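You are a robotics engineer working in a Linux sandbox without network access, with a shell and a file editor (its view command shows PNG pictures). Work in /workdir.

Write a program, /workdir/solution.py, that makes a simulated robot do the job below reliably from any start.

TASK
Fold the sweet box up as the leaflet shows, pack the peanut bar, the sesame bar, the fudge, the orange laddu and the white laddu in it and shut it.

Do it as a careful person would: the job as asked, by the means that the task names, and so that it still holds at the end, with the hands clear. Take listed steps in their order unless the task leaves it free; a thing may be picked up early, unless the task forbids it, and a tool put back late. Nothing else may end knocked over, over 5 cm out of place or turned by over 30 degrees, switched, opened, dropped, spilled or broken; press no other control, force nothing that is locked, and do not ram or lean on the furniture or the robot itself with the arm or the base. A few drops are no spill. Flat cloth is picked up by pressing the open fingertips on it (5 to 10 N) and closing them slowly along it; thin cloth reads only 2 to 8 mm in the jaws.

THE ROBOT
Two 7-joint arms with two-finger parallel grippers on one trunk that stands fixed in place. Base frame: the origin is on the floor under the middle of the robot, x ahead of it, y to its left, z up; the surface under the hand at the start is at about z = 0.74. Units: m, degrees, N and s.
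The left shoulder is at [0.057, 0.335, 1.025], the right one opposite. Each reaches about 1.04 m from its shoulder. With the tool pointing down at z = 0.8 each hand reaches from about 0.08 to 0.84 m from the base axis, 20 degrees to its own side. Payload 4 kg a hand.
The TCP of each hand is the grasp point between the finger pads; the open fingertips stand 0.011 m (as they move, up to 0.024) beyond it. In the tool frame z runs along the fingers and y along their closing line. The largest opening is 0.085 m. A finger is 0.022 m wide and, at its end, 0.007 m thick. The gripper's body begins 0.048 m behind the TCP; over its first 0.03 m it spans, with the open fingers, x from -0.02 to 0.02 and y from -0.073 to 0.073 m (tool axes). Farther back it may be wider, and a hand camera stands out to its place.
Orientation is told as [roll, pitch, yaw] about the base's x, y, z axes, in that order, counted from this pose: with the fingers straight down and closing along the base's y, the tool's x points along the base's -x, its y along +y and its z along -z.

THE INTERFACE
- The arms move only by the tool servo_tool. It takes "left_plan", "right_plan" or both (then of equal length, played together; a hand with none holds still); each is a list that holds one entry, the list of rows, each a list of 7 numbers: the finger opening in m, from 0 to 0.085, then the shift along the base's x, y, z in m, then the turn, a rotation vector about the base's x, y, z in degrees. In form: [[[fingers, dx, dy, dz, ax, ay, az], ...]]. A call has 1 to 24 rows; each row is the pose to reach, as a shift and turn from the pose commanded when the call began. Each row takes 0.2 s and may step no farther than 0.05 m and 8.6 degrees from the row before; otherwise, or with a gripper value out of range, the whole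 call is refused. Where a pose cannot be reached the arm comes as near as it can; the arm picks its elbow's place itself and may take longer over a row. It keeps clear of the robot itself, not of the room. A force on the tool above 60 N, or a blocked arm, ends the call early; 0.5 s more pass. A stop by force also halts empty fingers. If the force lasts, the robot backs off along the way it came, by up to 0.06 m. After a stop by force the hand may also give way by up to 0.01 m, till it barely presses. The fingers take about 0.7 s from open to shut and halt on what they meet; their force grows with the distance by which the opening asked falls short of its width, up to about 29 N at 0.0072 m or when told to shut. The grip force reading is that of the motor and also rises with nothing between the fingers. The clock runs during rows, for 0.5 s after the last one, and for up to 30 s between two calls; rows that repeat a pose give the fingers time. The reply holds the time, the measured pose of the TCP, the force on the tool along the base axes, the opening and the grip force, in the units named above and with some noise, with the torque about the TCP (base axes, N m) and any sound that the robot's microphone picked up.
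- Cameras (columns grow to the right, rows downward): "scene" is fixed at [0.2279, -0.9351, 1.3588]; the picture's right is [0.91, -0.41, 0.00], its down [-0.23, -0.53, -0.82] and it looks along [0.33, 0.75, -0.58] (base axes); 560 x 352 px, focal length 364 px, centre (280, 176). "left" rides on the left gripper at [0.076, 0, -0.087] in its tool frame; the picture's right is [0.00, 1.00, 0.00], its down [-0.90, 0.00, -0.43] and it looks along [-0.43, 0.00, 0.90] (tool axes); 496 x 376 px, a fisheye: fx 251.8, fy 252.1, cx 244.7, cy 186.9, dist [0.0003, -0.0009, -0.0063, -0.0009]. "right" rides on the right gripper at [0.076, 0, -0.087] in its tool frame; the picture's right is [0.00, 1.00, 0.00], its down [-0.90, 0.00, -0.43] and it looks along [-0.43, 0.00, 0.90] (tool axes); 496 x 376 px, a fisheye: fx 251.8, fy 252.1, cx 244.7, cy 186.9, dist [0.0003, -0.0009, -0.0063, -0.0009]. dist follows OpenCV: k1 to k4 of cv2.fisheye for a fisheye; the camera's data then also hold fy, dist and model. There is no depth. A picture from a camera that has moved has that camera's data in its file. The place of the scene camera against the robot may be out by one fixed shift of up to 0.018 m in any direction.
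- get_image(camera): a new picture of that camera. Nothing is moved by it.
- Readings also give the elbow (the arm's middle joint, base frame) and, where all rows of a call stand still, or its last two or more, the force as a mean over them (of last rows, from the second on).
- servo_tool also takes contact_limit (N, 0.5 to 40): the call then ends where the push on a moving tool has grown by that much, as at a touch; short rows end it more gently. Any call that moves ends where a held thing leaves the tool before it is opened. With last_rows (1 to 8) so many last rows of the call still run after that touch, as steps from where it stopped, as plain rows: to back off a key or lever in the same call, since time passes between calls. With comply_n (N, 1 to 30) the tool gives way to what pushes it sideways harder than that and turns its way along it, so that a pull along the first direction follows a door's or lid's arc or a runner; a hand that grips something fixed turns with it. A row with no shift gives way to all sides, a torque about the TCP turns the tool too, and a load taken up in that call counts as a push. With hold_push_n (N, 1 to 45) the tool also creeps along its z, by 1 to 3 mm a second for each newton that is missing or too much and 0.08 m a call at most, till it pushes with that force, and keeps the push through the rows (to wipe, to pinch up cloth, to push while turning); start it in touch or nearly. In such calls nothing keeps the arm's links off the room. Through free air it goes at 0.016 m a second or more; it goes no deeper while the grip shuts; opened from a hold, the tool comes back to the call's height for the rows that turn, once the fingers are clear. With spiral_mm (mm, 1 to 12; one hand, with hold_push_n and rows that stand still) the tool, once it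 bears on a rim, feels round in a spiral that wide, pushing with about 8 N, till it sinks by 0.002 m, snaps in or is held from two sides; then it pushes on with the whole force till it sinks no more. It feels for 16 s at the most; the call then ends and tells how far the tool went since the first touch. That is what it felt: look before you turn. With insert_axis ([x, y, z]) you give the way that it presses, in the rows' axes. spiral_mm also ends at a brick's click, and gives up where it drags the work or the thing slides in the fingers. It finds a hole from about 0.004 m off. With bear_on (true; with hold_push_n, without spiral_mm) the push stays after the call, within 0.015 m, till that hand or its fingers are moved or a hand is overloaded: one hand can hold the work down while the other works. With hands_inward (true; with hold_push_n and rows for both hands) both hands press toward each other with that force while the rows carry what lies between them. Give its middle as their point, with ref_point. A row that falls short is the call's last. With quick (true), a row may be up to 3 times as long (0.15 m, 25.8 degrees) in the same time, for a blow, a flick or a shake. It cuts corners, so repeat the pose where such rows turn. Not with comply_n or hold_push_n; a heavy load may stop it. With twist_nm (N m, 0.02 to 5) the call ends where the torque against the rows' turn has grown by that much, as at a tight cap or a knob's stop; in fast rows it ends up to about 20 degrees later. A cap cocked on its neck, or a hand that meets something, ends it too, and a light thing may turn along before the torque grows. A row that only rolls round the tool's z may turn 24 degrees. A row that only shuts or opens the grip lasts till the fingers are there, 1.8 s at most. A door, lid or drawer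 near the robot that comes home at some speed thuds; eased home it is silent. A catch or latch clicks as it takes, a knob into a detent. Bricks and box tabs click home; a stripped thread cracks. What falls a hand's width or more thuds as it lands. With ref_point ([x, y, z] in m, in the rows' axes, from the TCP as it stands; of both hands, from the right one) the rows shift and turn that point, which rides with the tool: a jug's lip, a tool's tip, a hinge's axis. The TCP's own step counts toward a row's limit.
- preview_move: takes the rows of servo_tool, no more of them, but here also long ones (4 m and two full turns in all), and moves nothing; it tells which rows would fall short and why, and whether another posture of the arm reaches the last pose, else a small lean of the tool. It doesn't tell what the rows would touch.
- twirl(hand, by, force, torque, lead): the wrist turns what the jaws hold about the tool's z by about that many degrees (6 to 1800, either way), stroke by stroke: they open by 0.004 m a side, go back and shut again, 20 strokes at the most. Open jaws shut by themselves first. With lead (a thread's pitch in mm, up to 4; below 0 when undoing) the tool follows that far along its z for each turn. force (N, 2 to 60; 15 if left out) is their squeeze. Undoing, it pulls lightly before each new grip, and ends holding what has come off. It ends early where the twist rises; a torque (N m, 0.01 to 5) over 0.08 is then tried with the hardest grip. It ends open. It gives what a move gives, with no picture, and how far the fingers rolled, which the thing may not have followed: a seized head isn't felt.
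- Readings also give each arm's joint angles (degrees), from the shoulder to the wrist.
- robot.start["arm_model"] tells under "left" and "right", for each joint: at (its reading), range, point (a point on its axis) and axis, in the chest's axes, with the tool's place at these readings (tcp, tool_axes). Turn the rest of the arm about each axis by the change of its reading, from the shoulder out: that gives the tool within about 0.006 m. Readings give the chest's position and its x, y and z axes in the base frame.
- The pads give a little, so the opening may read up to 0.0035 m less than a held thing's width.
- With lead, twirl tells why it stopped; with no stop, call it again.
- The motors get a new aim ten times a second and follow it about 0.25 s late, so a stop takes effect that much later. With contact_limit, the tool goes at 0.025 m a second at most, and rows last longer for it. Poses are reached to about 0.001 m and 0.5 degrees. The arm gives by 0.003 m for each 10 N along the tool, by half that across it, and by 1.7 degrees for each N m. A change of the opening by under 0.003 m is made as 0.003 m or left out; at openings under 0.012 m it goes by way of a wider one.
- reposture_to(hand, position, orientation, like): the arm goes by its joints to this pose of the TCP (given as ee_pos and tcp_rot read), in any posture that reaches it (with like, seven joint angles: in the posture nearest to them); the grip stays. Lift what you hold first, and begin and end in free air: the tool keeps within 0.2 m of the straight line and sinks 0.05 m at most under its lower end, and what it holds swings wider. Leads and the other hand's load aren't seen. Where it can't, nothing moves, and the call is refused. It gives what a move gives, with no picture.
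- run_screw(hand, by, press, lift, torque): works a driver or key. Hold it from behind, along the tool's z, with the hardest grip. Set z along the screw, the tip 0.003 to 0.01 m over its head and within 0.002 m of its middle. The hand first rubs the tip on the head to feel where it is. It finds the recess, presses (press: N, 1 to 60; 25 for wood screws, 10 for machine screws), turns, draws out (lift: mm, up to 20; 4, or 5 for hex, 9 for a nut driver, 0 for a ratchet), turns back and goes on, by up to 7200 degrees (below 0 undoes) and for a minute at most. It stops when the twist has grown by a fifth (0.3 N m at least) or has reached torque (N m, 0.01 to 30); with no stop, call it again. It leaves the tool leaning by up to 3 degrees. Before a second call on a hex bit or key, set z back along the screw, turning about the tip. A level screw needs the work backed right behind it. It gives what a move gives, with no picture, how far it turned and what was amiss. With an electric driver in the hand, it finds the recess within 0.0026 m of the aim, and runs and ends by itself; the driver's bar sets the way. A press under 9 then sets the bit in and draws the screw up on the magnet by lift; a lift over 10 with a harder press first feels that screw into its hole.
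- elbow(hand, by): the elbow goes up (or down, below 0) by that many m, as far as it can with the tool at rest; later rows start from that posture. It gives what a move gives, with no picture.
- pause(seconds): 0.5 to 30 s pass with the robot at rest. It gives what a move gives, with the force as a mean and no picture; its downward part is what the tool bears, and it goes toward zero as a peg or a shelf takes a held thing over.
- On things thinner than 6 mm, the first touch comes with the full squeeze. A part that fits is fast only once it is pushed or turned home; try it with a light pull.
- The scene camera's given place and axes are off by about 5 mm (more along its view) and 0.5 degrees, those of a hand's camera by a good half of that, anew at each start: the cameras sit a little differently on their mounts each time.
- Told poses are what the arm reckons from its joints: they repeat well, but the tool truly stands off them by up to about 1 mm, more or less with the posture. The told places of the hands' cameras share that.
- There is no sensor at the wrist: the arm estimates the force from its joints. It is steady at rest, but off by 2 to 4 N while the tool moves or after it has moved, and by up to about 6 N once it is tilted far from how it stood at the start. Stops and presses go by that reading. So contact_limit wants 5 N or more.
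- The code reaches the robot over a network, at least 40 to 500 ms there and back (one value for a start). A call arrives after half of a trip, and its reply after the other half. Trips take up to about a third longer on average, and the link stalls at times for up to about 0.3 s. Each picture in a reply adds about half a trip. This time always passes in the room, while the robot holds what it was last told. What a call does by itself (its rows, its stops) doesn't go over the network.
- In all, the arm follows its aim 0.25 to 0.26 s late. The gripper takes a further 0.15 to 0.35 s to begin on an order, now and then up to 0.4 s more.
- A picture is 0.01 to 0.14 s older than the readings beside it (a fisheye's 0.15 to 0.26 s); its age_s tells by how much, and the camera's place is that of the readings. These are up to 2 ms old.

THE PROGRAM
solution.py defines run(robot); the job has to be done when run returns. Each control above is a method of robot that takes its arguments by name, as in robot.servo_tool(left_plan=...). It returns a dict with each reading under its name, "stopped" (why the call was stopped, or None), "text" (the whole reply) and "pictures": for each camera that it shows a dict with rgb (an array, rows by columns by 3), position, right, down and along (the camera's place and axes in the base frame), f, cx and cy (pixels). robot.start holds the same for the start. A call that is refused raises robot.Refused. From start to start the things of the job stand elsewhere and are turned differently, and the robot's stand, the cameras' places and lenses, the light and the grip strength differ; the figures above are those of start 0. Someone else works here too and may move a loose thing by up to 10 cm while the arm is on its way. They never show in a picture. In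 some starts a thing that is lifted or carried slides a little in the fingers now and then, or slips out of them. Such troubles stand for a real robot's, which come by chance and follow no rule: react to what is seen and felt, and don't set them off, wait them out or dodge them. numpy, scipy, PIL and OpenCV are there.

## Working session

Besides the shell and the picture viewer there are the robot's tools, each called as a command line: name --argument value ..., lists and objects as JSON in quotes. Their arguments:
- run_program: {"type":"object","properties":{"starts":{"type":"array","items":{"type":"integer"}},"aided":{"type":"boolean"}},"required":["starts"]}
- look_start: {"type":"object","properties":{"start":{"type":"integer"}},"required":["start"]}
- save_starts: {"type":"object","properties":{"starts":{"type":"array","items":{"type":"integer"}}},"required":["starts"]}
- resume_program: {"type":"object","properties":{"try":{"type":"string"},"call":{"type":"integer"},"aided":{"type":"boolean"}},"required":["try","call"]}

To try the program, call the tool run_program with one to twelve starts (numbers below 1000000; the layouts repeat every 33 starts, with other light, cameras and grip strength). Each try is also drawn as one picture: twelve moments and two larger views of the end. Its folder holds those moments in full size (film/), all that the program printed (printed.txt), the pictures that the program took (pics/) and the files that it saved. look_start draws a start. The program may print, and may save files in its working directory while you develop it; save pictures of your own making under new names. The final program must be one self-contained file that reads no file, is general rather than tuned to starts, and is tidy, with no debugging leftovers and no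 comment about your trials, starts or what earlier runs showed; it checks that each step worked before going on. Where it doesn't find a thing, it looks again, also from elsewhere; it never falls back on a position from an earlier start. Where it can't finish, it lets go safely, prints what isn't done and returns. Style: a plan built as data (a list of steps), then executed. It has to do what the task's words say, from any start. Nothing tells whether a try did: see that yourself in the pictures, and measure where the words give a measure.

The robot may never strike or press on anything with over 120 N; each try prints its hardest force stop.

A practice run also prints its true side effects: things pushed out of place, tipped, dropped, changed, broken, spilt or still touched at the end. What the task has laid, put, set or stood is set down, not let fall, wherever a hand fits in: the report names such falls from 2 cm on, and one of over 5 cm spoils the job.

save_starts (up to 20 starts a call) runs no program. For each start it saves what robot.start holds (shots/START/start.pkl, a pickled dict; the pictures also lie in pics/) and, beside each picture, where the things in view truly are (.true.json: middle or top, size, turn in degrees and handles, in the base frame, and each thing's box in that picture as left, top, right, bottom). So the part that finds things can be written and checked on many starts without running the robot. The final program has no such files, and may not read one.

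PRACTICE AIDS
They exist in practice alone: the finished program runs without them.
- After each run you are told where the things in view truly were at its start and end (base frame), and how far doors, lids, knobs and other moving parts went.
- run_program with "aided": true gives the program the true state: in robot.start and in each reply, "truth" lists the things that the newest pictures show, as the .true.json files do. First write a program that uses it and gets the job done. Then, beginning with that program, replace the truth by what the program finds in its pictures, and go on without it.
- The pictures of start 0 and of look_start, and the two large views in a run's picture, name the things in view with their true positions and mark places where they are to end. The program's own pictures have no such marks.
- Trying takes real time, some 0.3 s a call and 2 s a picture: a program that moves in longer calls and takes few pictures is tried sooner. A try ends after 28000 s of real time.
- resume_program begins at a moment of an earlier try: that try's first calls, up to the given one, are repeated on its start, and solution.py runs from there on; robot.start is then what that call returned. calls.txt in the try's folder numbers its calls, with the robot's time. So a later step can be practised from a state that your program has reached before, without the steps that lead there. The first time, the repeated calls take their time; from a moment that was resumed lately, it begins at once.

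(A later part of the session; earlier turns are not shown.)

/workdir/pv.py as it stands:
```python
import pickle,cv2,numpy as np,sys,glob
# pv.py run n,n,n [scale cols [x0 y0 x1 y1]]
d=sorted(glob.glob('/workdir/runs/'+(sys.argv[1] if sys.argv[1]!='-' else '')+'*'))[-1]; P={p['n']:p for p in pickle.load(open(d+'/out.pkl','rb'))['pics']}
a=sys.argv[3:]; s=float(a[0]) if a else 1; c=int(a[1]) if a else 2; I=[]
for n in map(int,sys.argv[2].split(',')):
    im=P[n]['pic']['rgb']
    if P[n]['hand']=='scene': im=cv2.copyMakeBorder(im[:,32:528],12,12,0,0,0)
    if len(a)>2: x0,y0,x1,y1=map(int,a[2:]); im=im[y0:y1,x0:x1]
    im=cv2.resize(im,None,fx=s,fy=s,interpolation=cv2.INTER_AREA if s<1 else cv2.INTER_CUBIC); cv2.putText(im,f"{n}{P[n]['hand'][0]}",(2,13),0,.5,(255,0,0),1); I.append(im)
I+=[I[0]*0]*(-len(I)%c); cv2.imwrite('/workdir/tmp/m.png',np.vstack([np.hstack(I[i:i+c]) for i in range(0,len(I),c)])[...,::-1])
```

```bash
cd /workdir && ./lg 6 -q | grep -v '!G' | cut -c1-130
```

```text
03/09:54
## 058_start0
[6]!J 71 left [  94.   81.  106.   97.   91. -106. -176.]
[6]!! 71 left hand out of reach, approached as far as the arm can: row 12 (row 12: joint 7 at its end (1 is at the shoulder); shor
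[6]XX 71 turn the near front ear in: a move was stopped: out of reach
[6]!J 73 left [  93.   74.  111.   94.   97. -110. -175.]
[6]!J 74 left [  91.   83.  122.   94.   91. -118. -175.]
[6]!! 74 left hand out of reach, approached as far as the arm can: row 6 (row 6: joint 6, 7 at its end (1 is at the shoulder); sho
[6]XX 74 turn the near front ear in: a move was stopped: out of reach
[6]!J 76 left [  92.   74.  122.   89.   99. -118. -176.]
[6]XX FAILED
## 058_start2
[0]!! reposture [-28.1, 34.3, -65.4, 84.8, 31.2, 81.0, 141.9] None
[1]XX 29 find the sweets: not found: orange laddu
[1]XX 51 find the sweets: not found: orange laddu
[1]XX FAILED
## 058_start25
[0]!J 3 right [-26.  54. -33.  67.  29.  66. 173.]
[14]!! 187 stopped in row 3 (left hand): the force on the tool passed its limit at 60 N (the readings are from after the stop); th
[14]XX 187 crease the far wing: a move was stopped: stopped in row 3 (left hand): the force on the tool passed its limit at 60 N (
[17]!! 242 stopped in row 2 (left hand): the held thing left the tool; the commanded pose is now the measured one
[18]!! 256 stopped in row 2 (left hand): the held thing left the tool; the commanded pose is now the measured one
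[19]XX 265 pack the fudge: the fudge has been moved
[19]XX 279 pack the fudge: the fudge has been moved
[19]XX FAILED
## 058_start28
[0]!! reposture [-27.9, 34.3, -65.1, 84.6, 31.0, 81.2, 141.5] None
[18]!J 257 left [ 10.  83. -18.   5.  17.  54.   0.]
[18]!! 257 left hand out of reach, approached as far as the arm can: row 3 (row 3: joint 4 at its end (1 is at the shoulder); shor
[18]XX 257 pack the sesame bar: a move was stopped: out of reach
[18]!J 270 left [ 11.  84. -14.   2.  14.  56.   1.]
[18]!! 270 left hand out of reach, approached as far as the arm can: row 3 (row 3: joint 4 at its end (1 is at the shoulder); shor
[18]XX 270 pack the sesame bar: a move was stopped: out of reach
[18]XX FAILED
## 058_start5
[0]!J 3 right [-48.  51. -48.  86.  40.  62. 171.]
[19]XX 279 pack the fudge: the fudge has been moved
[20]!! 313 stopped in row 3 (left hand): the force on the tool changed by as much as was asked; the commanded pose now lies on the
[22]!! 344 stopped in row 4 (right hand): the held thing left the tool; the commanded pose is now the measured one
[22]== DONE t 582
## 058_start7
[3]XX 65 lay the blank straight: the blank doesn't slide into place
[9]XX 162 roll the inner wall in: the inner wall didn't reach its slots
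[9]!! 177 stopped in row 2 (left hand): the held thing left the tool; the commanded pose is now the measured one
[9]XX 181 roll the inner wall in: the inner wall didn't reach its slots
[9]XX FAILED
```

```bash
cd /workdir; ./lg 058_start0 5 6 -v | head -34 | cut -c1-150; grep -E '^ ?!J' runs/058_start0/log.txt | head -3; ls runs/058_start0 runs/058_start0/pics | head -12
```

```text
03/09:54
## 058_start0
== 5 fold the far side up (call 42, t 54)
43 prise:13 L-95,-32,90 R114,-32,86
V45 293 0.75 at [ 490.7 -221.6 3.5] err [-0.3 1.8 -0. ]
46 prise:15 L-93,-32,30 w2.9 g24
47 prise:19 L-98,-32,21 w2.9 g24 fl(-3 0 2) R114,-32,86 *ns88
48 prise:20 fl(-3 1 3) R95,-32,12
49 prise:21 L-92,-32,28 w3.2 g24 fl(-9 2 2) R85,-33,9 fr(9 -2 3) *ns91 *fs53
50 prise:22 L-93,-32,30 w2.9 g24 R112,-32,74 *ns87 *fs23
51 prise:24 L-94,-32,91 R112,-32,73
V53 272 0.73 at [ 483.3 -220.9 0.2] err [0.1 1.9 0.2] fs=23/23
54 hold:6 L0,45,19 R112,-32,73
55 hold:7 L0,44,9 fl(-5 6 20)
56 hold:15 L0,44,9 fl(0 -2 18)
57 hold:15 L0,44,9 fl(-2 2 23)
V59 215 0.73 at [ 484.2 -222.1 0.2] err [-0. 1.9 0.2]
60 fold_up:10 fl(-2 2 24) R106,-32,12
61 fold_up:11 fl(-4 2 24) R73,-33,31 w37.3 g1 fr(6 -2 -2) *fs88
V63 131 0.69 at [ 482.1 -223.5 -0.8] err [-0.1 0.9 -0. ] fs=88/88
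64 fold_up:16 fl(-4 1 23) R40,-32,27 w37.6 g3 fr(3 -1 14) *fs140 *ffe-9 *fbe-9
65 fold_up:23 fl(-4 1 23) R39,-32,12 w39.6 g8 fr(11 -1 22) *fs161 *ffe-78 *fbe-78
66 fold_up:25 fl(-4 2 23) R83,-32,39 *fs83 *ffe-37 *fbe-37
67 fold_up:26 fl(-4 1 23) R83,-32,85
V69 262 0.83 at [ 481.8 -224. -1.3] err [ 0.6 0.8 -0.1] ffe=-37/-37 fbe=-37/-37
== 6 turn the near front ear in (call 69, t 89)
70 hold:6 L-90,143,90 R31,-110,90
!J 71 left [  94.   81.  106.   97.   91. -106. -176.]
71 hold:6 L-134,106,90 R0,-60,90
!! 71 left hand out of reach, approached as far as the arm can: row 12 (row 12: joint 7 at its end (1 is at the shoulder); short by 0.008 m and 0.0 de
XX 71 turn the near front ear in: a move was stopped: out of reach
!J 73 left [  93.   74.  111.   94.   97. -110. -175.]
73 let_go:5 L-135,119,159 R0,-72,159
!J 74 left [  91.   83.  122.   94.   91. -118. -175.]
!J 71 left [  94.   81.  106.   97.   91. -106. -176.]
!J 73 left [  93.   74.  111.   94.   97. -110. -175.]
!J 74 left [  91.   83.  122.   94.   91. -118. -175.]
runs/058_start0:
calls.txt
film
film.png
log.txt
out.pkl
pics
printed.txt
solution.py
states.pkl

runs/058_start0/pics:
```

```bash
cd /workdir && ./lg 058_start28 6 6 -v | grep -v '^[X!]' | cut -c1-150; ./lg 058_start7 9 9 | grep -v '^[X!]'| head -14 | cut -c1-150;  ./lg 058_start5 9 9 | grep -v '^[X!]'| head -14 | cut -c1-150
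```

```text
03/09:54
## 058_start28
== 6 turn the near front ear in (call 69, t 108)
70 hold:6 L-90,143,90 R33,-110,90
71 hold:6 L-133,100,90 R0,-60,13
72 hold:7 R1,-60,4 fr(-9 -3 32)
73 hold:15 R1,-60,4 fr(4 2 18)
74 hold:15 R1,-60,4 fr(-3 0 26)
V76 161 0.74 at [ 524.5 -197. -2.5] err [-0.1 -0.2 -0.3] nfe=87/-38
77 turn_ear:6 L-60,118,27 fr(-3 0 26)
78 turn_ear:7 L-54,72,27 fl(-3 -2 1) fr(-3 0 26)
79 turn_ear:9 L-72,128,90 fr(-3 0 26)
V81 196 0.74 at [ 524.9 -196.6 -2.4] err [0.1 0.2 0. ] nfe=81/-38
03/09:54
## 058_start7
== 9 roll the inner wall in (call 148, t 247)
150 hold:6 L1,244,89 fl(0 3 -2) R0,-60,12 *fbe-31
V155 143 0.65 at [ 531.2 -199.1 0.2] err [0.4 0.9 0.2] fs=81/81 fbe=-38/-30
156 roll_in:7 L0,135,97 fr(-2 -1 25) *fw89 *wt5 *iw4 *ns78 *nfe89 *ffe89
157 roll_in:8 L0,85,65 w61.2 g2 fl(1 -1 5) fr(-2 -1 25) *wt31 *iw36 *nfe96 *ffe94
158 roll_in:9 L3,87,35 w32.8 g17 fl(0 5 16) fr(-1 -1 25) *iw55
159 roll_in:10 L3,88,25 w34.9 g14 fl(3 3 14) fr(-1 -1 25) *wt26 *iw76 *nfe92
160 roll_in:12 L3,90,25 w35.1 g14 fl(3 1 12) fr(-2 -1 25) *ns81 *nfe89 *ffe89
161 roll_in:12 L3,90,25 w35.1 g14 fl(4 0 8) fr(-2 -1 25)
162 roll_in:12 L2,91,24 w35.1 g13 fl(6 0 4) fr(-2 -1 25)
164 let_go:5 L2,91,96 w60.3 g1 R-1,-72,72 *fw51 *wt14 *iw44 *nfe80 *ffe80
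V167 410 0.79 at [ 530.1 -228.1 0.1] err [0.2 0.2 0.1] fw=66/51 nfe=78/80 ffe=78/80 fbe=-30
03/09:54
## 058_start5
== 9 roll the inner wall in (call 115, t 177)
117 hold:6 L0,243,90 R0,-60,13 *fbe-27
V122 119 0.65 at [ 530.2 -266.9 -0.3] err [ 0.6 -0.5 -0. ] ffe=67/72 fbe=-38/-27
123 roll_in:7 L1,134,97 fr(-1 0 26) *fw89 *wt5 *iw4 *ns75 *nfe89 *ffe89
124 roll_in:8 L1,85,66 w60.8 g2 fl(-2 0 7) fr(-1 0 26) *fw92 *wt54 *iw14 *ns80 *nfe105 *fs81 *ffe103
125 roll_in:9 L2,87,51 w21.6 g15 fl(-8 10 34) fr(0 0 24) *wt72 *iw36 *ns88 *nfe97 *fs87 *ffe96
126 roll_in:10 L1,89,15 w20.0 g28 fl(-3 -3 0) fr(-1 0 26) *fw89 *wt86 *iw79 *nfe90 *ffe90
127 roll_in:12 L1,94,16 w9.1 g34 fl(0 -4 3) fr(-1 0 26) *wt71 *iw109
128 roll_in:17 L1,94,16 w9.1 g34 fl(-6 2 20) fr(-1 0 25)
129 roll_in:18 fl(-6 3 20) R-66,85,74
130 roll_in:21 fl(-6 3 20) R-66,83,52 fr(-2 -3 14) *wt74 *iw106
131 roll_in:21 fl(-5 3 20) R-66,83,52 fr(-4 -4 24)
```

```bash
cd /workdir && head -3 runs/058_start0/calls.txt | cut -c1-200; python3 pv.py 058_start7 154,163,166 .65 3; cp tmp/m.png tmp/a.png; python3 pv.py 058_start28 75,76,80 .65 3; python3 -c "
import cv2,numpy as np
cv2.imwrite('tmp/m.png',np.vstack([cv2.imread('tmp/a.png'),cv2.imread('tmp/m.png')]))"; ./lg 058_start7 8 9 -v | grep -v '^[X!]'| sed -n '3,22p' | cut -c1-150
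```

```text
1 0.1 s get_image
2 0.2 s get_image
3 4.2 s servo_tool
== 8 fold the front wall up (call 136, t 220)
137 prise:13 L-25,173,90 R-69,-11,90
138 prise:13 L-62,191,84 R-95,10,85 fr(-3 -1 -1)
V140 224 0.88 at [ 527.8 -199.6 -0.4] err [ 0.2 1.6 -0.1]
141 prise:15 R-95,10,25 w2.8 g29
142 prise:19 L-62,191,84 R-93,10,55 w2.8 g30
143 prise:20 L-62,174,12 w51.2 g2 fl(0 5 0) fr(-2 -5 -2) *fw-6
144 prise:21 L-62,86,85 fl(3 3 -2) R-95,19,25 w2.8 g30 *fw83 *wt6 *iw5 *nfe88 *fs78 *ffe88
145 prise:22 L-62,178,94 fl(1 -2 -3) R-95,10,25 w2.8 g30 *fw38 *wt2 *iw1 *nfe76 *ffe72
146 prise:24 L-62,178,94 fl(1 -1 -3) R-94,10,85 *fw34 *ns83
V148 226 0.77 at [ 531. -200. -0.1] err [ 0.2 0.2 -0.1] fw=35/34 nfe=69/76
== 9 roll the inner wall in (call 148, t 247)
149 hold:6 L-13,229,91 R-20,-45,90
150 hold:6 L1,244,89 fl(0 3 -2) R0,-60,12 *fbe-31
151 hold:7 fl(0 3 -2) R1,-60,3 fr(-11 -3 32)
152 hold:15 fl(0 3 -2) R1,-60,3 fr(2 2 18)
153 hold:15 fl(0 3 -2) R1,-60,3 fr(-2 -1 26)
V155 143 0.65 at [ 531.2 -199.1 0.2] err [0.4 0.9 0.2] fs=81/81 fbe=-38/-30
156 roll_in:7 L0,135,97 fr(-2 -1 25) *fw89 *wt5 *iw4 *ns78 *nfe89 *ffe89
157 roll_in:8 L0,85,65 w61.2 g2 fl(1 -1 5) fr(-2 -1 25) *wt31 *iw36 *nfe96 *ffe94
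```

View /workdir/tmp/m.png

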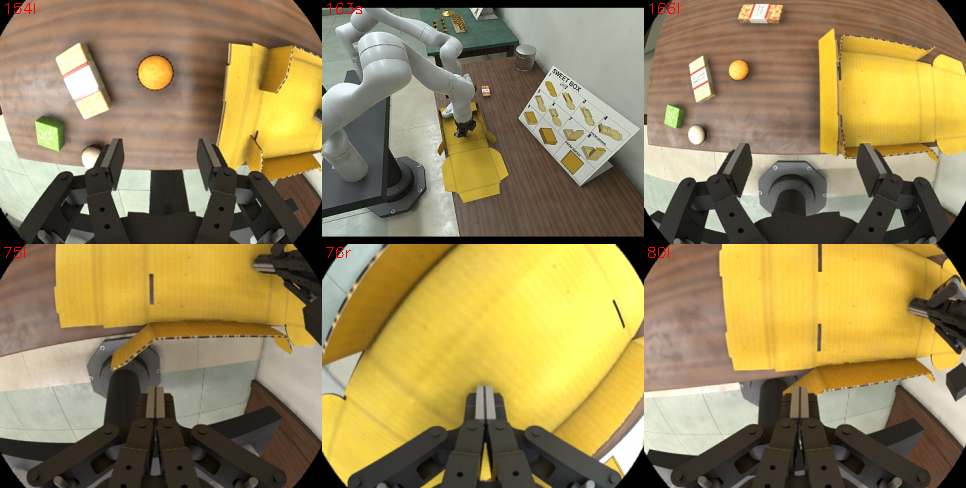

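```bash
cd /workdir && ./lg 058_start28 18 18 | grep -v '^[X!]' | head -9| cut -c1-130; ./lg 058_start25 14 14 | grep -v '^[X!]'| head -12 | cut -c1-150; ./lg 058_start25 17 19 | grep -E '^(S|A|[0-9]+ (close|carry))' | cut -c1-90| head -22; ./lg 058_start7 2 3 | grep -E '^(V|==)' | cut -c1-70; ./lg 058_start2 1 1 | grep '^S' | head -7 | tail -1; ./lg 058_start5 19 20 | grep -E '^(S|A|[0-9]+ (close|carry))' | cut -c1-90
```

```text
03/09:55
## 058_start28
== 18 pack the sesame bar (call 245, t 397)
V248 207 0.69 at [532.2 -96.1 -0.9] err [ 2.5 -1. -0.7] nfe=90/-39
S250 sesame 0.96 e[-13, 3]
S252 sesame 0.96 e[1, 0]
253 find_again:7 L410,242,78 fl(0 -1 6)
S254 sesame 0.95 e[2, -1]
255 find_again:7 L411,241,77 fl(1 0 6)
03/09:55
## 058_start25
== 14 crease the far wing (call 162, t 244)
V165 220 0.86 at [570.8 -98.8 1.4] err [ 0.9 -0.7 0.1]
166 prise:15 L-88,-258,20 w2.9 g26 *nwi85
167 prise:19 L-92,-258,11 w2.9 g27 fl(-1 3 1) R100,-257,86 *nwi82
168 prise:20 fl(-4 4 1) R82,-258,12 w85.0 g1
169 prise:21 L-94,-259,14 w3.2 g26 fl(-15 3 0) R75,-259,12 w85.0 g2 fr(12 0 3) *nwi92 *fwi34
170 prise:22 L-89,-258,20 w2.9 g26 R98,-258,73 *nwi86 *fwi14
V173 208 0.85 at [586.2 -97.8 0.3] err [ 0.9 -0.7 0.3] fwi=17/14
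V179 246 0.88 at [587.4 -99.6 0.5] err [ 0.8 -0.3 0.2]
180 fold_up:10 fl(-2 4 22) R96,-258,11
S235 peanut 0.87 e[0, -1]
A237 0.92 [-1.  0.]
239 close_on:3 L199,374,11 w40.4 g5
A241 0.48 [-1.  0.]
242 carry:15 L30,-37,12 fl(0 0 5)
A244 0.82 [-1.  0.]
S249 sesame 0.93 e[0, 0]
A251 0.93 [-1. -1.]
253 close_on:3 L207,186,11 w40.4 g4 fl(-1 0 3)
A255 0.71 [ 0. -1.]
A258 0.90 [0. 0.]
S263 fudge 0.94 e[2, 0]
A265 0.89 [ 8. -3.]
S275 fudge 0.93 e[2, 0]
S277 fudge 0.94 e[2, 0]
A279 0.88 [11. -4.]
== 2 clear the work place (call 18, t 28) edge 422.0 work [ 530. -200.
== 3 lay the blank straight (call 29, t 52)
V32 335 0.85 at [ 616.1 -251.1 -10.1] err [-0.9 0.9 0. ]
V38 342 0.88 at [ 567.2 -210.4 -6.9] err [-0.7 0.9 0.2]
V44 353 0.86 at [ 553.8 -203.1 -4.9] err [-0.9 0.9 0.2]
V50 352 0.85 at [ 549.1 -201.6 -4. ] err [-0.9 0.8 0.2]
V56 349 0.84 at [ 545.6 -201. -3.3] err [-0.7 0.6 0. ]
V62 350 0.84 at [ 543.4 -200.8 -2.9] err [-0.7 0.6 0. ]
V70 486 0.91 at [ 541. -201.6 -2.5] err [-0.1 0.6 -0. ]
V73 335 0.80 at [ 540.1 -201.8 -2.4] err [-1. 0.4 0.1]
S29 peanut 0.94 e[0, 0] sesame 0.94 e[0, 1] fudge 0.96 e[0, 1] white 0.98 e[-1, 2]
S277 fudge 0.90 e[0, -1]
A279
S289 fudge 0.93 e[1, 1]
S291 fudge 0.91 e[0, 0]
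A293 0.78 [-1.  1.]
295 close_on:3 L135,209,6 w43.7 g1
296 close_on:3 L135,208,5 w43.9 g1 fl(2 -3 -1)
A298 0.72 [0. 5.]
A301 0.79 [-1.  2.]
S306 orange 0.98 e[0, 0]
A308 0.82 [-1  0]
310 close_on:3 L90,301,10 w40.3 g2
A312 0.63 [-3.  0.]
313 carry:15 L-53,37,17 fl(0 0 6)
A315 0.88 [-2.  0.]
```

```bash
cd /workdir && wc src/*.py && cat src/a_arms.py src/dev.py
```

```text
  213  1011  8060 src/a_arms.py
  324  1912 16045 src/b_box.py
  137   921  6847 src/c_sweets.py
  156  1267  7999 src/d_paths.py
  101   523  6835 src/dev.py
  296  1798 16104 src/e_job.py
  348  2207 19510 src/f_pack.py
 1575  9639 81400 total
"""Folds the sweet box, packs the five sweets in it and shuts it.

Lengths are in mm and angles in degrees. The table frame is the robot's base
frame with z = 0 on the table top. The box frame has its origin under the
middle of the box's floor, y toward the front wall and the lid at -y.

A hand pose is (x, y, z, yaw, lean x, lean y, opening): the point between the
fingertips, the turn about the tool, and the way that the wrist leans.
"""
import itertools
import re
from collections import namedtuple

import cv2
import numpy as np
from scipy.optimize import least_squares
from scipy.spatial.transform import Rotation


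class Trouble(Exception):
    """A step did not come off."""


def require(condition, complaint):
    if not condition:
        raise Trouble(complaint)


def sin(angle):
    return np.sin(np.radians(angle))


def cos(angle):
    return np.cos(np.radians(angle))


def heading(angle):
    return np.array([cos(angle), sin(angle)])


def bearing(way):
    return np.degrees(np.arctan2(way[1], way[0]))


def wrap(angle, period=360):
    return (angle + period / 2) % period - period / 2


def turned(points, angle):
    return np.asarray(points, float) @ np.array([heading(angle), heading(angle + 90)])


def rotation(vector):
    return cv2.Rodrigues(np.radians(np.asarray(vector, float)))[0]


def sweep(first, last, step):
    return np.linspace(first, last, int(np.ceil(abs(last - first) / step)) + 1)


# ---------------------------------------------------------------- the arms

HANDS = ("left", "right")
TABLE_ORIGIN = np.array([0.0, 0.0, 740.0])
SHOULDER = {"left": np.array([60.0, 330.0, 285.0]), "right": np.array([60.0, -330.0, 285.0])}
WRIST_TO_TCP = 310.0
WRIST_RANGE = (260.0, 718.0)
ELBOW_OUT = [-30, 36, -66, 84, 33, 80, 144]
TOOL_DOWN = np.diag([-1.0, 1.0, -1.0])
OPEN = 85.0
FINGER_HALF_WIDTH = 11.0
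FINGER_THICKNESS = 6.5
ROW_SHIFT, ROW_TURN, ROWS_PER_CALL = 46.0, 8.3, 24
MOST_GIVE = 24.0


def pose(x, y, z, yaw=0, lean=(0, 0), opening=0):
    return np.array([x, y, z, yaw, *lean, opening], float)


def shifted(q, x=0, y=0, z=0, opening=None):
    return np.r_[q[:3] + (x, y, z), q[3:6], q[6] if opening is None else opening]


def at_height(q, z):
    return shifted(q, z=z - q[2])


def tool_axes(q):
    return rotation((-q[5], q[4], 0)) @ rotation((0, 0, q[3])) @ TOOL_DOWN


def attitude(turn, about):
    """The yaw (near `about`) and the lean of a tool that is turned so from pointing down."""
    up = turn[:, 2]
    lean = up[:2] / max(np.hypot(*up[:2]), 1e-9) * np.degrees(np.arccos(min(up[2], 1)))
    level = rotation((lean[1], -lean[0], 0)) @ turn
    return about + wrap(bearing(level[:, 0]) - about), lean


def tip_length(opening):
    """How far the fingertips stand beyond the TCP; they swing on links."""
    return np.sqrt(57.5 ** 2 - (opening / 2 - 5.7) ** 2) - 33


def tcp_of(q):
    return q[:3] - tool_axes(q)[:, 2] * tip_length(q[6])


def stretch(hand, q):
    """The distance from the shoulder to the wrist."""
    return np.linalg.norm(tcp_of(q) - WRIST_TO_TCP * tool_axes(q)[:, 2] - SHOULDER[hand])


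def reaches(hand, *poses):
    return all(WRIST_RANGE[0] < stretch(hand, q) < WRIST_RANGE[1] for q in poses)


def wrist_turns(hand, q):
    """Whether the last joint has this yaw well within its range."""
    return abs(abs(q[3] - bearing(q[:3] - SHOULDER[hand])) - 155) < 147


def hand_balls(q):
    """Balls that cover the fingers, the camera and the wrist: their centres and radii."""
    half = q[6] / 2
    balls = [(0, 0, back, radius) for back, radius in ((100, 38), (140, 45), (190, 47), (240, 47), (290, 50), (335, 60))]
    for x, y, back, radius in ((0, half + 3, 8, 12), (0, half + 3, 28, 12), (0, half + 16, 52, 16),
                               (0, 30 + 0.66 * half, 75, 18), (0, 45, 100, 20), (80, 25, 115, 28)):
        balls += [(x, y, back, radius), (x, -y, back, radius)]
    balls = np.array(balls)
    return balls[:, :3] * (1, 1, -1) @ tool_axes(q).T + q[:3], balls[:, 3]


def gap_between(left, right):
    (a, a_radii), (b, b_radii) = hand_balls(left), hand_balls(right)
    return np.min(np.linalg.norm(a[:, None] - b, axis=2) - a_radii[:, None] - b_radii)


class Arms:
    """Moves the hands through poses of the table frame."""

    def __init__(self, robot):
        self.robot = robot
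        self.reading = robot.start
        self.aim = {hand: self.measured(hand) for hand in HANDS}
        self.clicks = 0

    def get_ready(self):
        """Brings both arms into a posture that leaves their joints room for the whole job."""
        for hand, y in zip(HANDS, (0.25, -0.25)):
            if np.max(np.abs(np.subtract(self.reading[hand + "_joint angles"], ELBOW_OUT))) > 65:
                self.reading = self.robot.reposture_to(hand=hand, position=[0.5, y, 1.02],
                                                       orientation=[0, 0, 0], like=ELBOW_OUT)
                self.aim[hand] = self.measured(hand)

    def measured(self, hand, opening=None):
        reading = self.reading
        if opening is None:
            opening = min(OPEN, 1000 * reading[hand + "_width"])
        turn = Rotation.from_euler("xyz", reading[hand + "_tcp_rot"], degrees=True).as_matrix()
        about = (reading[hand + "_joint angles"][6] - 135) * (1 if hand == "right" else -1)
        tcp = 1000 * np.array(reading[hand + "_ee_pos"]) - TABLE_ORIGIN
        return pose(*(tcp - turn[:, 2] * tip_length(opening)), *attitude(turn, about), opening)

    def force(self, hand):
        return np.array(self.reading[hand + "_contact_force"])

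    def grip_force(self, hand):
        return self.reading[hand + "_gripper_force"]

    def rows(self, paths, step):
        """Cuts the paths, which are played side by side, into rows short enough."""
        rows = [{hand: self.aim[hand] for hand in paths}]
        for i in range(max(map(len, paths.values()))):
            legs = {hand: (rows[-1][hand], path[min(i, len(path) - 1)]) for hand, path in paths.items()}
            count = max(max(np.linalg.norm((b - a)[:3]) / step,
                            np.linalg.norm(tcp_of(b) - tcp_of(a)) / ROW_SHIFT,
                            (abs(b[3] - a[3]) + np.linalg.norm((b - a)[4:6])) / ROW_TURN)
                        for a, b in legs.values())
            count = max(1, int(np.ceil(count - 1e-6)))
            rows += [{hand: a + (b - a) * (k + 1) / count for hand, (a, b) in legs.items()}
                     for k in range(count)]
        return rows[1:]

    def move(self, paths, step=42, carrying=False, **options):
        """Plays the paths, at most `step` a row. Returns why it was stopped, or None."""
        rows = self.rows(paths, step)
        while rows:
            batch, before = rows[:ROWS_PER_CALL], dict(self.aim)
            plans = {hand + "_plan": [[self.servo_row(hand, row[hand]) for row in batch]] for hand in batch[0]}
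            self.reading = self.robot.servo_tool(**plans, **options)
            self.aim.update(batch[-1])
            text, stopped = self.reading["text"], self.reading["stopped"]
            self.clicks += sum(line.count("click") for line in text.splitlines() if "heard" in line)
            if not stopped and "out of reach" not in text:
                rows = rows[ROWS_PER_CALL:]
                continue
            for hand in HANDS if stopped else paths:
                self.aim[hand] = self.measured(hand, self.aim[hand][6])
            row = re.search(r"stopped in row (\d+)", text)
            if carrying or "left the tool" not in text:
                return str(stopped or "out of reach")
            # Card that gives way between the fingers counts as a lost load: take up both aims again.
            rows = [{**before, **rest} for rest in rows[min(int(row[1]) if row else len(batch), len(rows) - 1):]]
        return None

    def servo_row(self, hand, q):
        start = self.aim[hand]
        turn = Rotation.from_matrix(tool_axes(q) @ tool_axes(start).T).as_rotvec(degrees=True)
        return np.r_[np.clip(q[6], 0, OPEN) / 1000, (tcp_of(q) - tcp_of(start)) / 1000, turn].tolist()




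# ======================= development harness (not part of the final file)
import pickle,base64,zlib,sys,time,traceback
TN={'front wall':'front wall','wall top':'wall top','inner wall':'inner wall','back wall':'back wall','lid':'lid','flap':'lid flap'}
for e_,t_ in (('near','right'),('far','left')): TN.update({e_+' side':t_+' side',e_+' front ear':t_+' front ear',e_+' back ear':t_+' back ear',e_+' wing':t_+' lid wing'})
def ab(n): return {'far wing':'fwi','near wing':'nwi'}.get(n) or ''.join(w[0] for w in n.split())
def trueplace(T):
    K={'front wall':(0,96.6),'back wall':(0,-96.6),'left side':(91.5,0),'right side':(-91.5,0)}; A=[];B=[]
    for t in T:
        if t['name']=='sweet box': A.append((0,0)); B.append(t['centre'][:2])
        elif t['name'][10:] in K: A.append(K[t['name'][10:]]); B.append(t['pivot'][:2])
    if len(A)<2: return None
    a=np.array(A)@[1,1j]; b=np.array(B)@[1,1j]*1000; r=np.sum((b-b.mean())*np.conj(a-a.mean())); r/=abs(r); o=b.mean()-r*a.mean()
    return np.array([o.real,o.imag,np.degrees(np.angle(r))])
class Spy:
    def __init__(s,robot): s.r=robot; s.start=robot.start; s.Refused=robot.Refused; s.n=0; s.A={}; np.set_printoptions(suppress=True); s.log=open('log.txt','w'); s.pics=[]; s.last=robot.start; s.job=None
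    def p(s,*a): print(*a,file=s.log,flush=True)
    def servo_tool(s,**k):
        r=s.last=s.r.servo_tool(**k); s.n+=1; j=s.job; j.arms.reading=r
        f=sys._getframe(1)
        while f.f_code.co_name in ('move','go','travel','over'): f=f.f_back
        o=f"  {s.n} {f.f_code.co_name}:{f.f_lineno-f.f_code.co_firstlineno} t{r['t']:.0f}"
        for h in HANDS:
            if h+'_plan' in k: q=j.tip(h); o+=f" {h[0].upper()}{q[0]:.0f},{q[1]:.0f},{q[2]:.0f}"+(f" w{q[6]:.1f} g{j.arms.grip_force(h):.0f}" if (j.arms.grip_force(h)>1 and q[6]>.3 and f.f_code.co_name!='carry') or f.f_code.co_name=='close_on' else '')
            F=j.felt(h)
            if np.abs(F).max()>2.5: o+=f" f{h[0]}("+' '.join(f'{x:.0f}' for x in F)+')'
            J=np.array(r[h+'_joint angles']); lim=np.abs(J-(0,0,0,73.5,0,0,0))>np.array([175,126,175,71.5,175,117,175])-4
            if h+'_plan' in k and lim.any(): s.p(f'!J {s.n}',h,J.round())
        A={t['name'][10:]:t['now'] for t in r.get('truth') or [] if 'now' in t}
        for n in CREASES:
            if abs(A.get(TN[n],s.A.get(n,0))-s.A.get(n,0))>2.5: s.A[n]=A[TN[n]]; o+=f" *{ab(n)}{s.A[n]:.0f}"
        s.p(o)
        for l in r['text'].split('\n'):
            if not l.startswith(('t:','left_','right_','chest','stops so')) and 'joints allow' not in l: s.p(f'!! {s.n}',l[:170])
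        return r
    def reposture_to(s,**k):
        r=s.last=s.r.reposture_to(**k); s.n+=1; s.p('!! reposture',r[k['hand']+'_joint angles'],r['stopped']); return r
    def get_image(s,camera):
        r=s.last=s.r.get_image(camera=camera); s.n+=1; j=s.job
        s.pics.append(dict(n=s.n,hand=camera,pic=r['pictures'][camera],truth=r.get('truth'),place=j.box.place.copy(),angle=dict(j.box.angle),step=s.step)); return r
def run(robot):
    spy=Spy(robot); job=spy.job=Job(spy); first=0; states={}
    HOLDS=[None,LEFT_ON_FLOOR,RIGHT_ON_FLOOR,LEFT_ON_LID]
    if STATE:
        S=pickle.loads(zlib.decompress(base64.b64decode(STATE))); spy.n=S.pop('n'); w=S.pop('what'); first=[p.what for p in PLAN].index(w)
        job.box.place=S.pop('place'); job.box.angle=S.pop('angle'); job.arms.aim=S.pop('aim'); job.arms.clicks=S.pop('clicks'); job.holding=HOLDS[S.pop('hold')]; job.__dict__.update(S)
    fit=Box.fit
    def logfit(b,views,reach,doubt,errors=None):
        r=fit(b,views,reach,doubt,errors)
        if reach[-1]<=3:
            T=spy.last.get('truth') or []; tp=trueplace(T); A={t['name'][10:]:t['now'] for t in T if 'now' in t}
            o=f" V{spy.n} {r[0]} {r[1]:.2f} at {b.place.round(1)}"+(f" err {(b.place-tp).round(1)}" if tp is not None else '')
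            for n in CREASES:
                a=b.angle[n]; t=A.get(TN[n])
                if n not in ("wall top","inner wall") and (abs(a-shown.get(n,0))>5 or (t is not None and abs(a-t)>5)): o+=f" {ab(n)}={a:.0f}"+(f"/{t:.0f}" if t is not None else ''); shown[n]=a
            spy.p(re.sub(' +',' ',o))
            if errors: spy.p(' V cal',*[e.round(1).tolist() for e in errors.values()])
        return r
    rows0=Arms.rows
    def rows(a,paths,step):
        R=rows0(a,paths,step)
        if sys._getframe(1).f_code.co_name=='move':
            g=min(gap_between(**{**a.aim,**r}) for r in R)
            if g<8: spy.p(f'!G {spy.n+1} gap {g:.0f}')
        return R
    Arms.rows=rows
    shown={}; Box.fit=logfit
    so=sort_out
    def logsort(found):
        P=so(found); T={t['name']:t for t in spy.last.get('truth') or []}; o=f' S{spy.n}'
        for sc,n,p in found:
            if P.get(n) is p and sc<1: o+=f" {n.split()[0]} {sc:.2f} "+(f"e{(p[:2]-np.array(T[n]['centre'][:2])*1000).round().tolist()}" if n in T else str(p.round().tolist()))
        spy.p(o.replace('.0,',',').replace('.0]',']')); return P
    globals()['sort_out']=logsort
    si=sightings
    def logsight(view,name,c,r):
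        S=si(view,name,c,r)
        if r<20: spy.p(f' A{spy.n}',*[f'{sc:.2f} {(p-c)[:2].round()}' for sc,_,p in S[:1]])
        return S
    globals()['sightings']=logsight
    globals()['print']=lambda *a,**k:(__builtins__['print'] if isinstance(__builtins__,dict) else __builtins__.print)(*(a if k else ('XX',spy.n)+a),**(k or dict(file=spy.log,flush=True)))
    lg=job.let_go
    def let_go(): spy.get_image('scene'); return lg() if ATTEMPTS>1 else None
    job.let_go=let_go
    try:
        for i,step in list(enumerate(PLAN))[first:]:
            S={k:v for k,v in job.__dict__.items() if k not in ('robot','arms','box','holding','let_go')}
            S.update(n=spy.n,what=step.what,place=job.box.place,angle=job.box.angle,aim=job.arms.aim,clicks=job.arms.clicks,hold=[h is job.holding for h in HOLDS].index(True))
            states[i]=pickle.dumps(S); spy.step=i
            spy.p(f"== {i} {step.what} (call {spy.n}, t {job.arms.reading['t']:.0f})"+(f" edge {job.table_edge} work {job.work_place}" if i==2 else ''))
            if i==STOP: HOOK(job,spy); break
            if not carry_out(job,step): spy.p('XX FAILED'); break
        else: spy.p(f"== DONE t {job.arms.reading['t']:.0f}")
    except Exception: spy.p('XX',traceback.format_exc()[-900:])
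    finally:
        pickle.dump(states,open('states.pkl','wb')); pickle.dump(dict(pics=spy.pics,gain=job.gain,errors=job.errors),open('out.pkl','wb'))
def HOOK(job,spy): pass
def TR(job,spy,tag=''):
    T=spy.last.get('truth') or []; tp=trueplace(T); A={t['name'][10:]:t['now'] for t in T if 'now' in t}
    spy.p(' T',tag,(tp-job.box.place).round(1) if tp is not None else '',*[f"{ab(n)}={A[TN[n]]:.0f}" for n in CREASES if abs(A.get(TN[n],0))>0.9]); return {n:A[TN[n]] for n in CREASES if TN[n] in A},tp
```

```bash
cd /workdir && cat src/d_paths.py
```

```text
# ---------------------------------------------- hand poses, in the box frame

# A hand that presses the box to the table while the other one folds.
Hold = namedtuple("Hold", "hand pose force")
LEFT_ON_FLOOR = Hold("left", pose(0, 45, 9, 90, (0, 35)), 22)
RIGHT_ON_FLOOR = Hold("right", pose(0, -60, 4, -45, (0, -10)), 24)
LEFT_ON_LID = Hold("left", pose(10, -180, 9, 120, (-18, 32)), 24)

# How the outer finger's tip gets under a rim, bends the panel and leaves: (inward of the rim, height, lean).
# A short panel is bent against the inner finger, which presses the card behind the crease down.
Stroke = namedtuple("Stroke", "opening enter bend leave")
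SHORT = Stroke(OPEN, [(-10, 3, 12), (-10, 3, 12), (6, 3, 12)],
               [(16, 3, 12), (16, 3, 12), (17, 1, -1), (20, 13, -8)],
               [(4, 10, 4), (-12, 12, 10), (-12, 70, 4)])
LONG = Stroke(50, [(-10, 4, 20), (-10, 4, 20), (8, 4, 20)],
              [(13, 4, 20), (13, 4, 20), (13, 4, 20), (26, 30, 20), (46, 55, 15), (66, 72, 10), (92, 84, 5)],
              [(40, 62, 10), (0, 62, 10), (0, 90, 10)])

# The other hand pinches a wall and tips the box by it, so that the rim comes off the table.
# It tilts or lifts the wall, or (lift below 0) lowers it beyond the table's edge, like a seesaw.
Prop = namedtuple("Prop", "wall pose tilt lift stroke")

# A panel's rim, `length` from its crease, where a hand takes it `offset` along the crease.
# One without a prop hangs over the table's edge, and the wrist sways aside to keep off the trunk.
Edge = namedtuple("Edge", "hand length offset yaw hold prop sway", defaults=[None, 0])
EDGES = {
    "near side": Edge("right", 51.2, -32, -270, LEFT_ON_FLOOR, sway=28),
    "far side": Edge("right", 51.2, -32, -270, LEFT_ON_FLOOR,
                     Prop("near side", pose(-SIDE_X, -32, 30, 90, (0, 32)), 10, -9, SHORT)),
    "front wall": Edge("left", 105.9, -62, 180, RIGHT_ON_FLOOR,
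                       Prop("near side", pose(-SIDE_X, 10, 25, -270, (0, -20)), -6, 30, LONG)),
    "near wing": Edge("right", 41.2, -270, -270, LEFT_ON_LID, sway=-30),
    "far wing": Edge("right", 41.2, -258, -270, LEFT_ON_LID,
                     Prop("near wing", pose(-86.8, -258, 20, 90, (0, 35)), 10, -9, SHORT)),
    "flap": Edge("right", 42.0, -54, -180, LEFT_ON_LID,
                 Prop("near wing", pose(-86.8, -205, 16, 90, (0, 40)), 0, 21, SHORT)),
}


def rest_angle(fold):
    """Where a crease springs back to."""
    return 0.54 * (fold - 9.5)


def on_wall(prop, angle, opening):
    """The fingers are on both faces of a wall that is folded to this angle."""
    _, hinge, out, _ = PANELS[prop.wall]
    turn, pivot = rotation(np.array([out[1], -out[0], 0]) * (angle - 90)), np.array([*hinge, CARD / 2])
    yaw, lean = attitude(turn @ tool_axes(prop.pose) @ TOOL_DOWN, prop.pose[3])
    return pose(*(pivot + turn @ (prop.pose[:3] - pivot)), yaw, lean, opening)


def pad_at(name, tip, lean, opening=OPEN, sway=0):
    """The outer finger's pad ends at `tip`: so far out from the crease, and so high."""
    panel, edge = PANELS[name], EDGES[name]
    out, z = tip - opening / 2 * heading(-lean)
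    spot = panel.hinge + out * panel.out + edge.offset * np.abs(panel.out[::-1])
    turn = rotation((*turned(lean * panel.out, 90), 0)) @ rotation((-sway, 0, 0)) @ rotation((0, 0, edge.yaw))
    return pose(*spot, z, *attitude(turn, edge.yaw), opening)


def pad_behind(name, angle):
    """The pad pushes against the rim and the outer face of a panel."""
    edge = EDGES[name]
    rim = edge.length * heading(angle) + CARD / 2 * (heading(angle - 90) + (0, 1))
    if edge.prop:
        lean, push = np.interp(angle, (60, 90), (11, 0)), np.interp(angle, (0, 15, 45, 90), (10, 15, 14, 3))
        depth = min(np.interp(angle, (30, 60, 90, 100), (14, 24, 22, 9)), rim[1] - 1.5 if angle < 90 else 99)
    else:
        lean, push = np.interp(angle, (35, 90), (26, 0)), np.interp(angle, (0, 20, 90), (3, 8, 3))
        depth = np.interp(angle, (0, 90, 100), (26, 22, 9))
    tip = rim - depth * heading(max(angle, 90 - lean)) - (push * (angle <= 90), 0)
    return pad_at(name, tip, lean, np.interp(angle, (40, 90), (OPEN, 36)), edge.sway * lean / 26)


def behind_ear(name, angle, yaw, lean):
    """The shut fingers stand against the outer face of an ear of an upright side."""
    sx, sy = PANELS[PANELS[name].parent].out[0], PANELS[name].out[1]
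    axes = tool_axes(pose(0, 0, 0, yaw, lean))
    normal = np.array([sx * cos(angle), sy * sin(angle), 0])
    half = np.abs(normal @ axes[:, :2]) @ (FINGER_HALF_WIDTH, FINGER_THICKNESS) + CARD / 2
    touch = np.array([sx * (SIDE_X + 0.5 - 40 * sin(angle)), sy * (EAR_Y + 40 * cos(angle)), 36])
    return pose(*(touch + half * normal + 10 * axes[:, 2]), yaw, lean)


def behind_front(angle):
    """The inner finger's back pushes the rim of the front wall, which is still straight."""
    y, z = EDGES["front wall"].length * heading(angle) + (WALL_Y + CARD / 2 + FINGER_THICKNESS, -9.5)
    return pose(0, y + 30, z, 180, opening=60)


def rolling(angle):
    """The inner finger rolls the inner wall over, while the outer one comes to back the front wall."""
    crease = np.array([WALL_Y, WALL_HEIGHT + CARD / 2]) + 6.7 * heading(90 + angle / 2) + CARD / 2 * heading(angle)
    if angle < 90:
        (y, z), opening = crease + 39 * heading(90 + angle) + (FINGER_THICKNESS, 0), 60
    else:
        y, z = crease + 32.5 * heading(90 + angle)
        opening = WALL_Y + CARD / 2 + np.interp(angle, (90, 120, 150), (20, 4, 0)) - y
    return pose(0, y + opening / 2, z, 180, opening=opening)


def astride_front(y, z, opening):
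    return pose(0, y, z, 180, opening=opening)


def along_lid(back, lid, distance):
    """(y, z) of the point of the lid at this distance from its crease."""
    return np.array([-WALL_Y, CARD / 2]) + WALL_HEIGHT * heading(180 - back) + distance * heading(180 - back - lid)


def on_flap(back, flap, depth, opening):
    """The fingers reach so deep over the flap's rim."""
    tip = along_lid(back, 0, LID_LENGTH) + (FLAP_LENGTH - depth) * heading(180 - back - flap)
    return pose(0, *tip, -180, (0, back + flap - 90), opening)


def behind_lid(back, lid, distance, lean, opening=0, gap=0):
    """The upper finger's tip touches the lid's outer face."""
    touch = along_lid(back, lid, distance) + (CARD / 2 + gap) * heading(270 - back - lid)
    finger = opening / 2 + (FINGER_THICKNESS if back + lid + lean < 180 else 0)
    return pose(0, *(touch - finger * heading(lean)), -180, (0, -lean), opening)


def astride_lid(gape):
    """One finger backs the back wall, the other keeps the lid down to this gape."""
    lean = gape + np.degrees(np.arcsin((17.4 * cos(gape) - 1.5 * sin(gape) - 1.5) / OPEN))
    return pose(0, *((-WALL_Y - CARD / 2, 35) + OPEN / 2 * heading(lean)), -180, (0, -lean), OPEN)


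def before_flap(y, z, lean=0):
    return pose(0, y, z, 90, (0, lean), 30)


def eye_over(x, y, z, yaw, tilt=25):
    """The open hand has its camera at this point; at a tilt of 25 it looks straight down."""
    q = pose(0, 0, 0, yaw, tilt * heading(yaw), OPEN)
    return shifted(q, *((x, y, z) - tcp_of(q) - tool_axes(q) @ (76, 0, -87)))


def hand_points(q):
    """Points on the fingers, their links and the camera."""
    half = q[6] / 2
    profile = [(11, half + out, back) for out in (0, 7) for back in (0, 12, 24, 37)]
    profile += [(14, half + 16, 41), (14, half + 25, 45), (14, 45 + 0.66 * half, 50), (38, 45, 85)]
    points = [(x * across, side * y, -back) for x, y, back in profile for across in (-1, 0, 1) for side in (-1, 1)]
    points += [(92, y, -92) for y in (-45, -22, 0, 22, 45)]
    return np.array(points) @ tool_axes(q).T + q[:3]


def room_around(q, obstacles):
    """How near the hand passes by the obstacles' top points as it comes straight down to this pose."""
    apart = hand_points(q)[:, None] - obstacles[np.linalg.norm(obstacles[:, :2] - q[:2], axis=1) < 160]
    return np.min(np.linalg.norm(apart[..., :2], axis=2)[apart[..., 2] < 2], initial=99)
```

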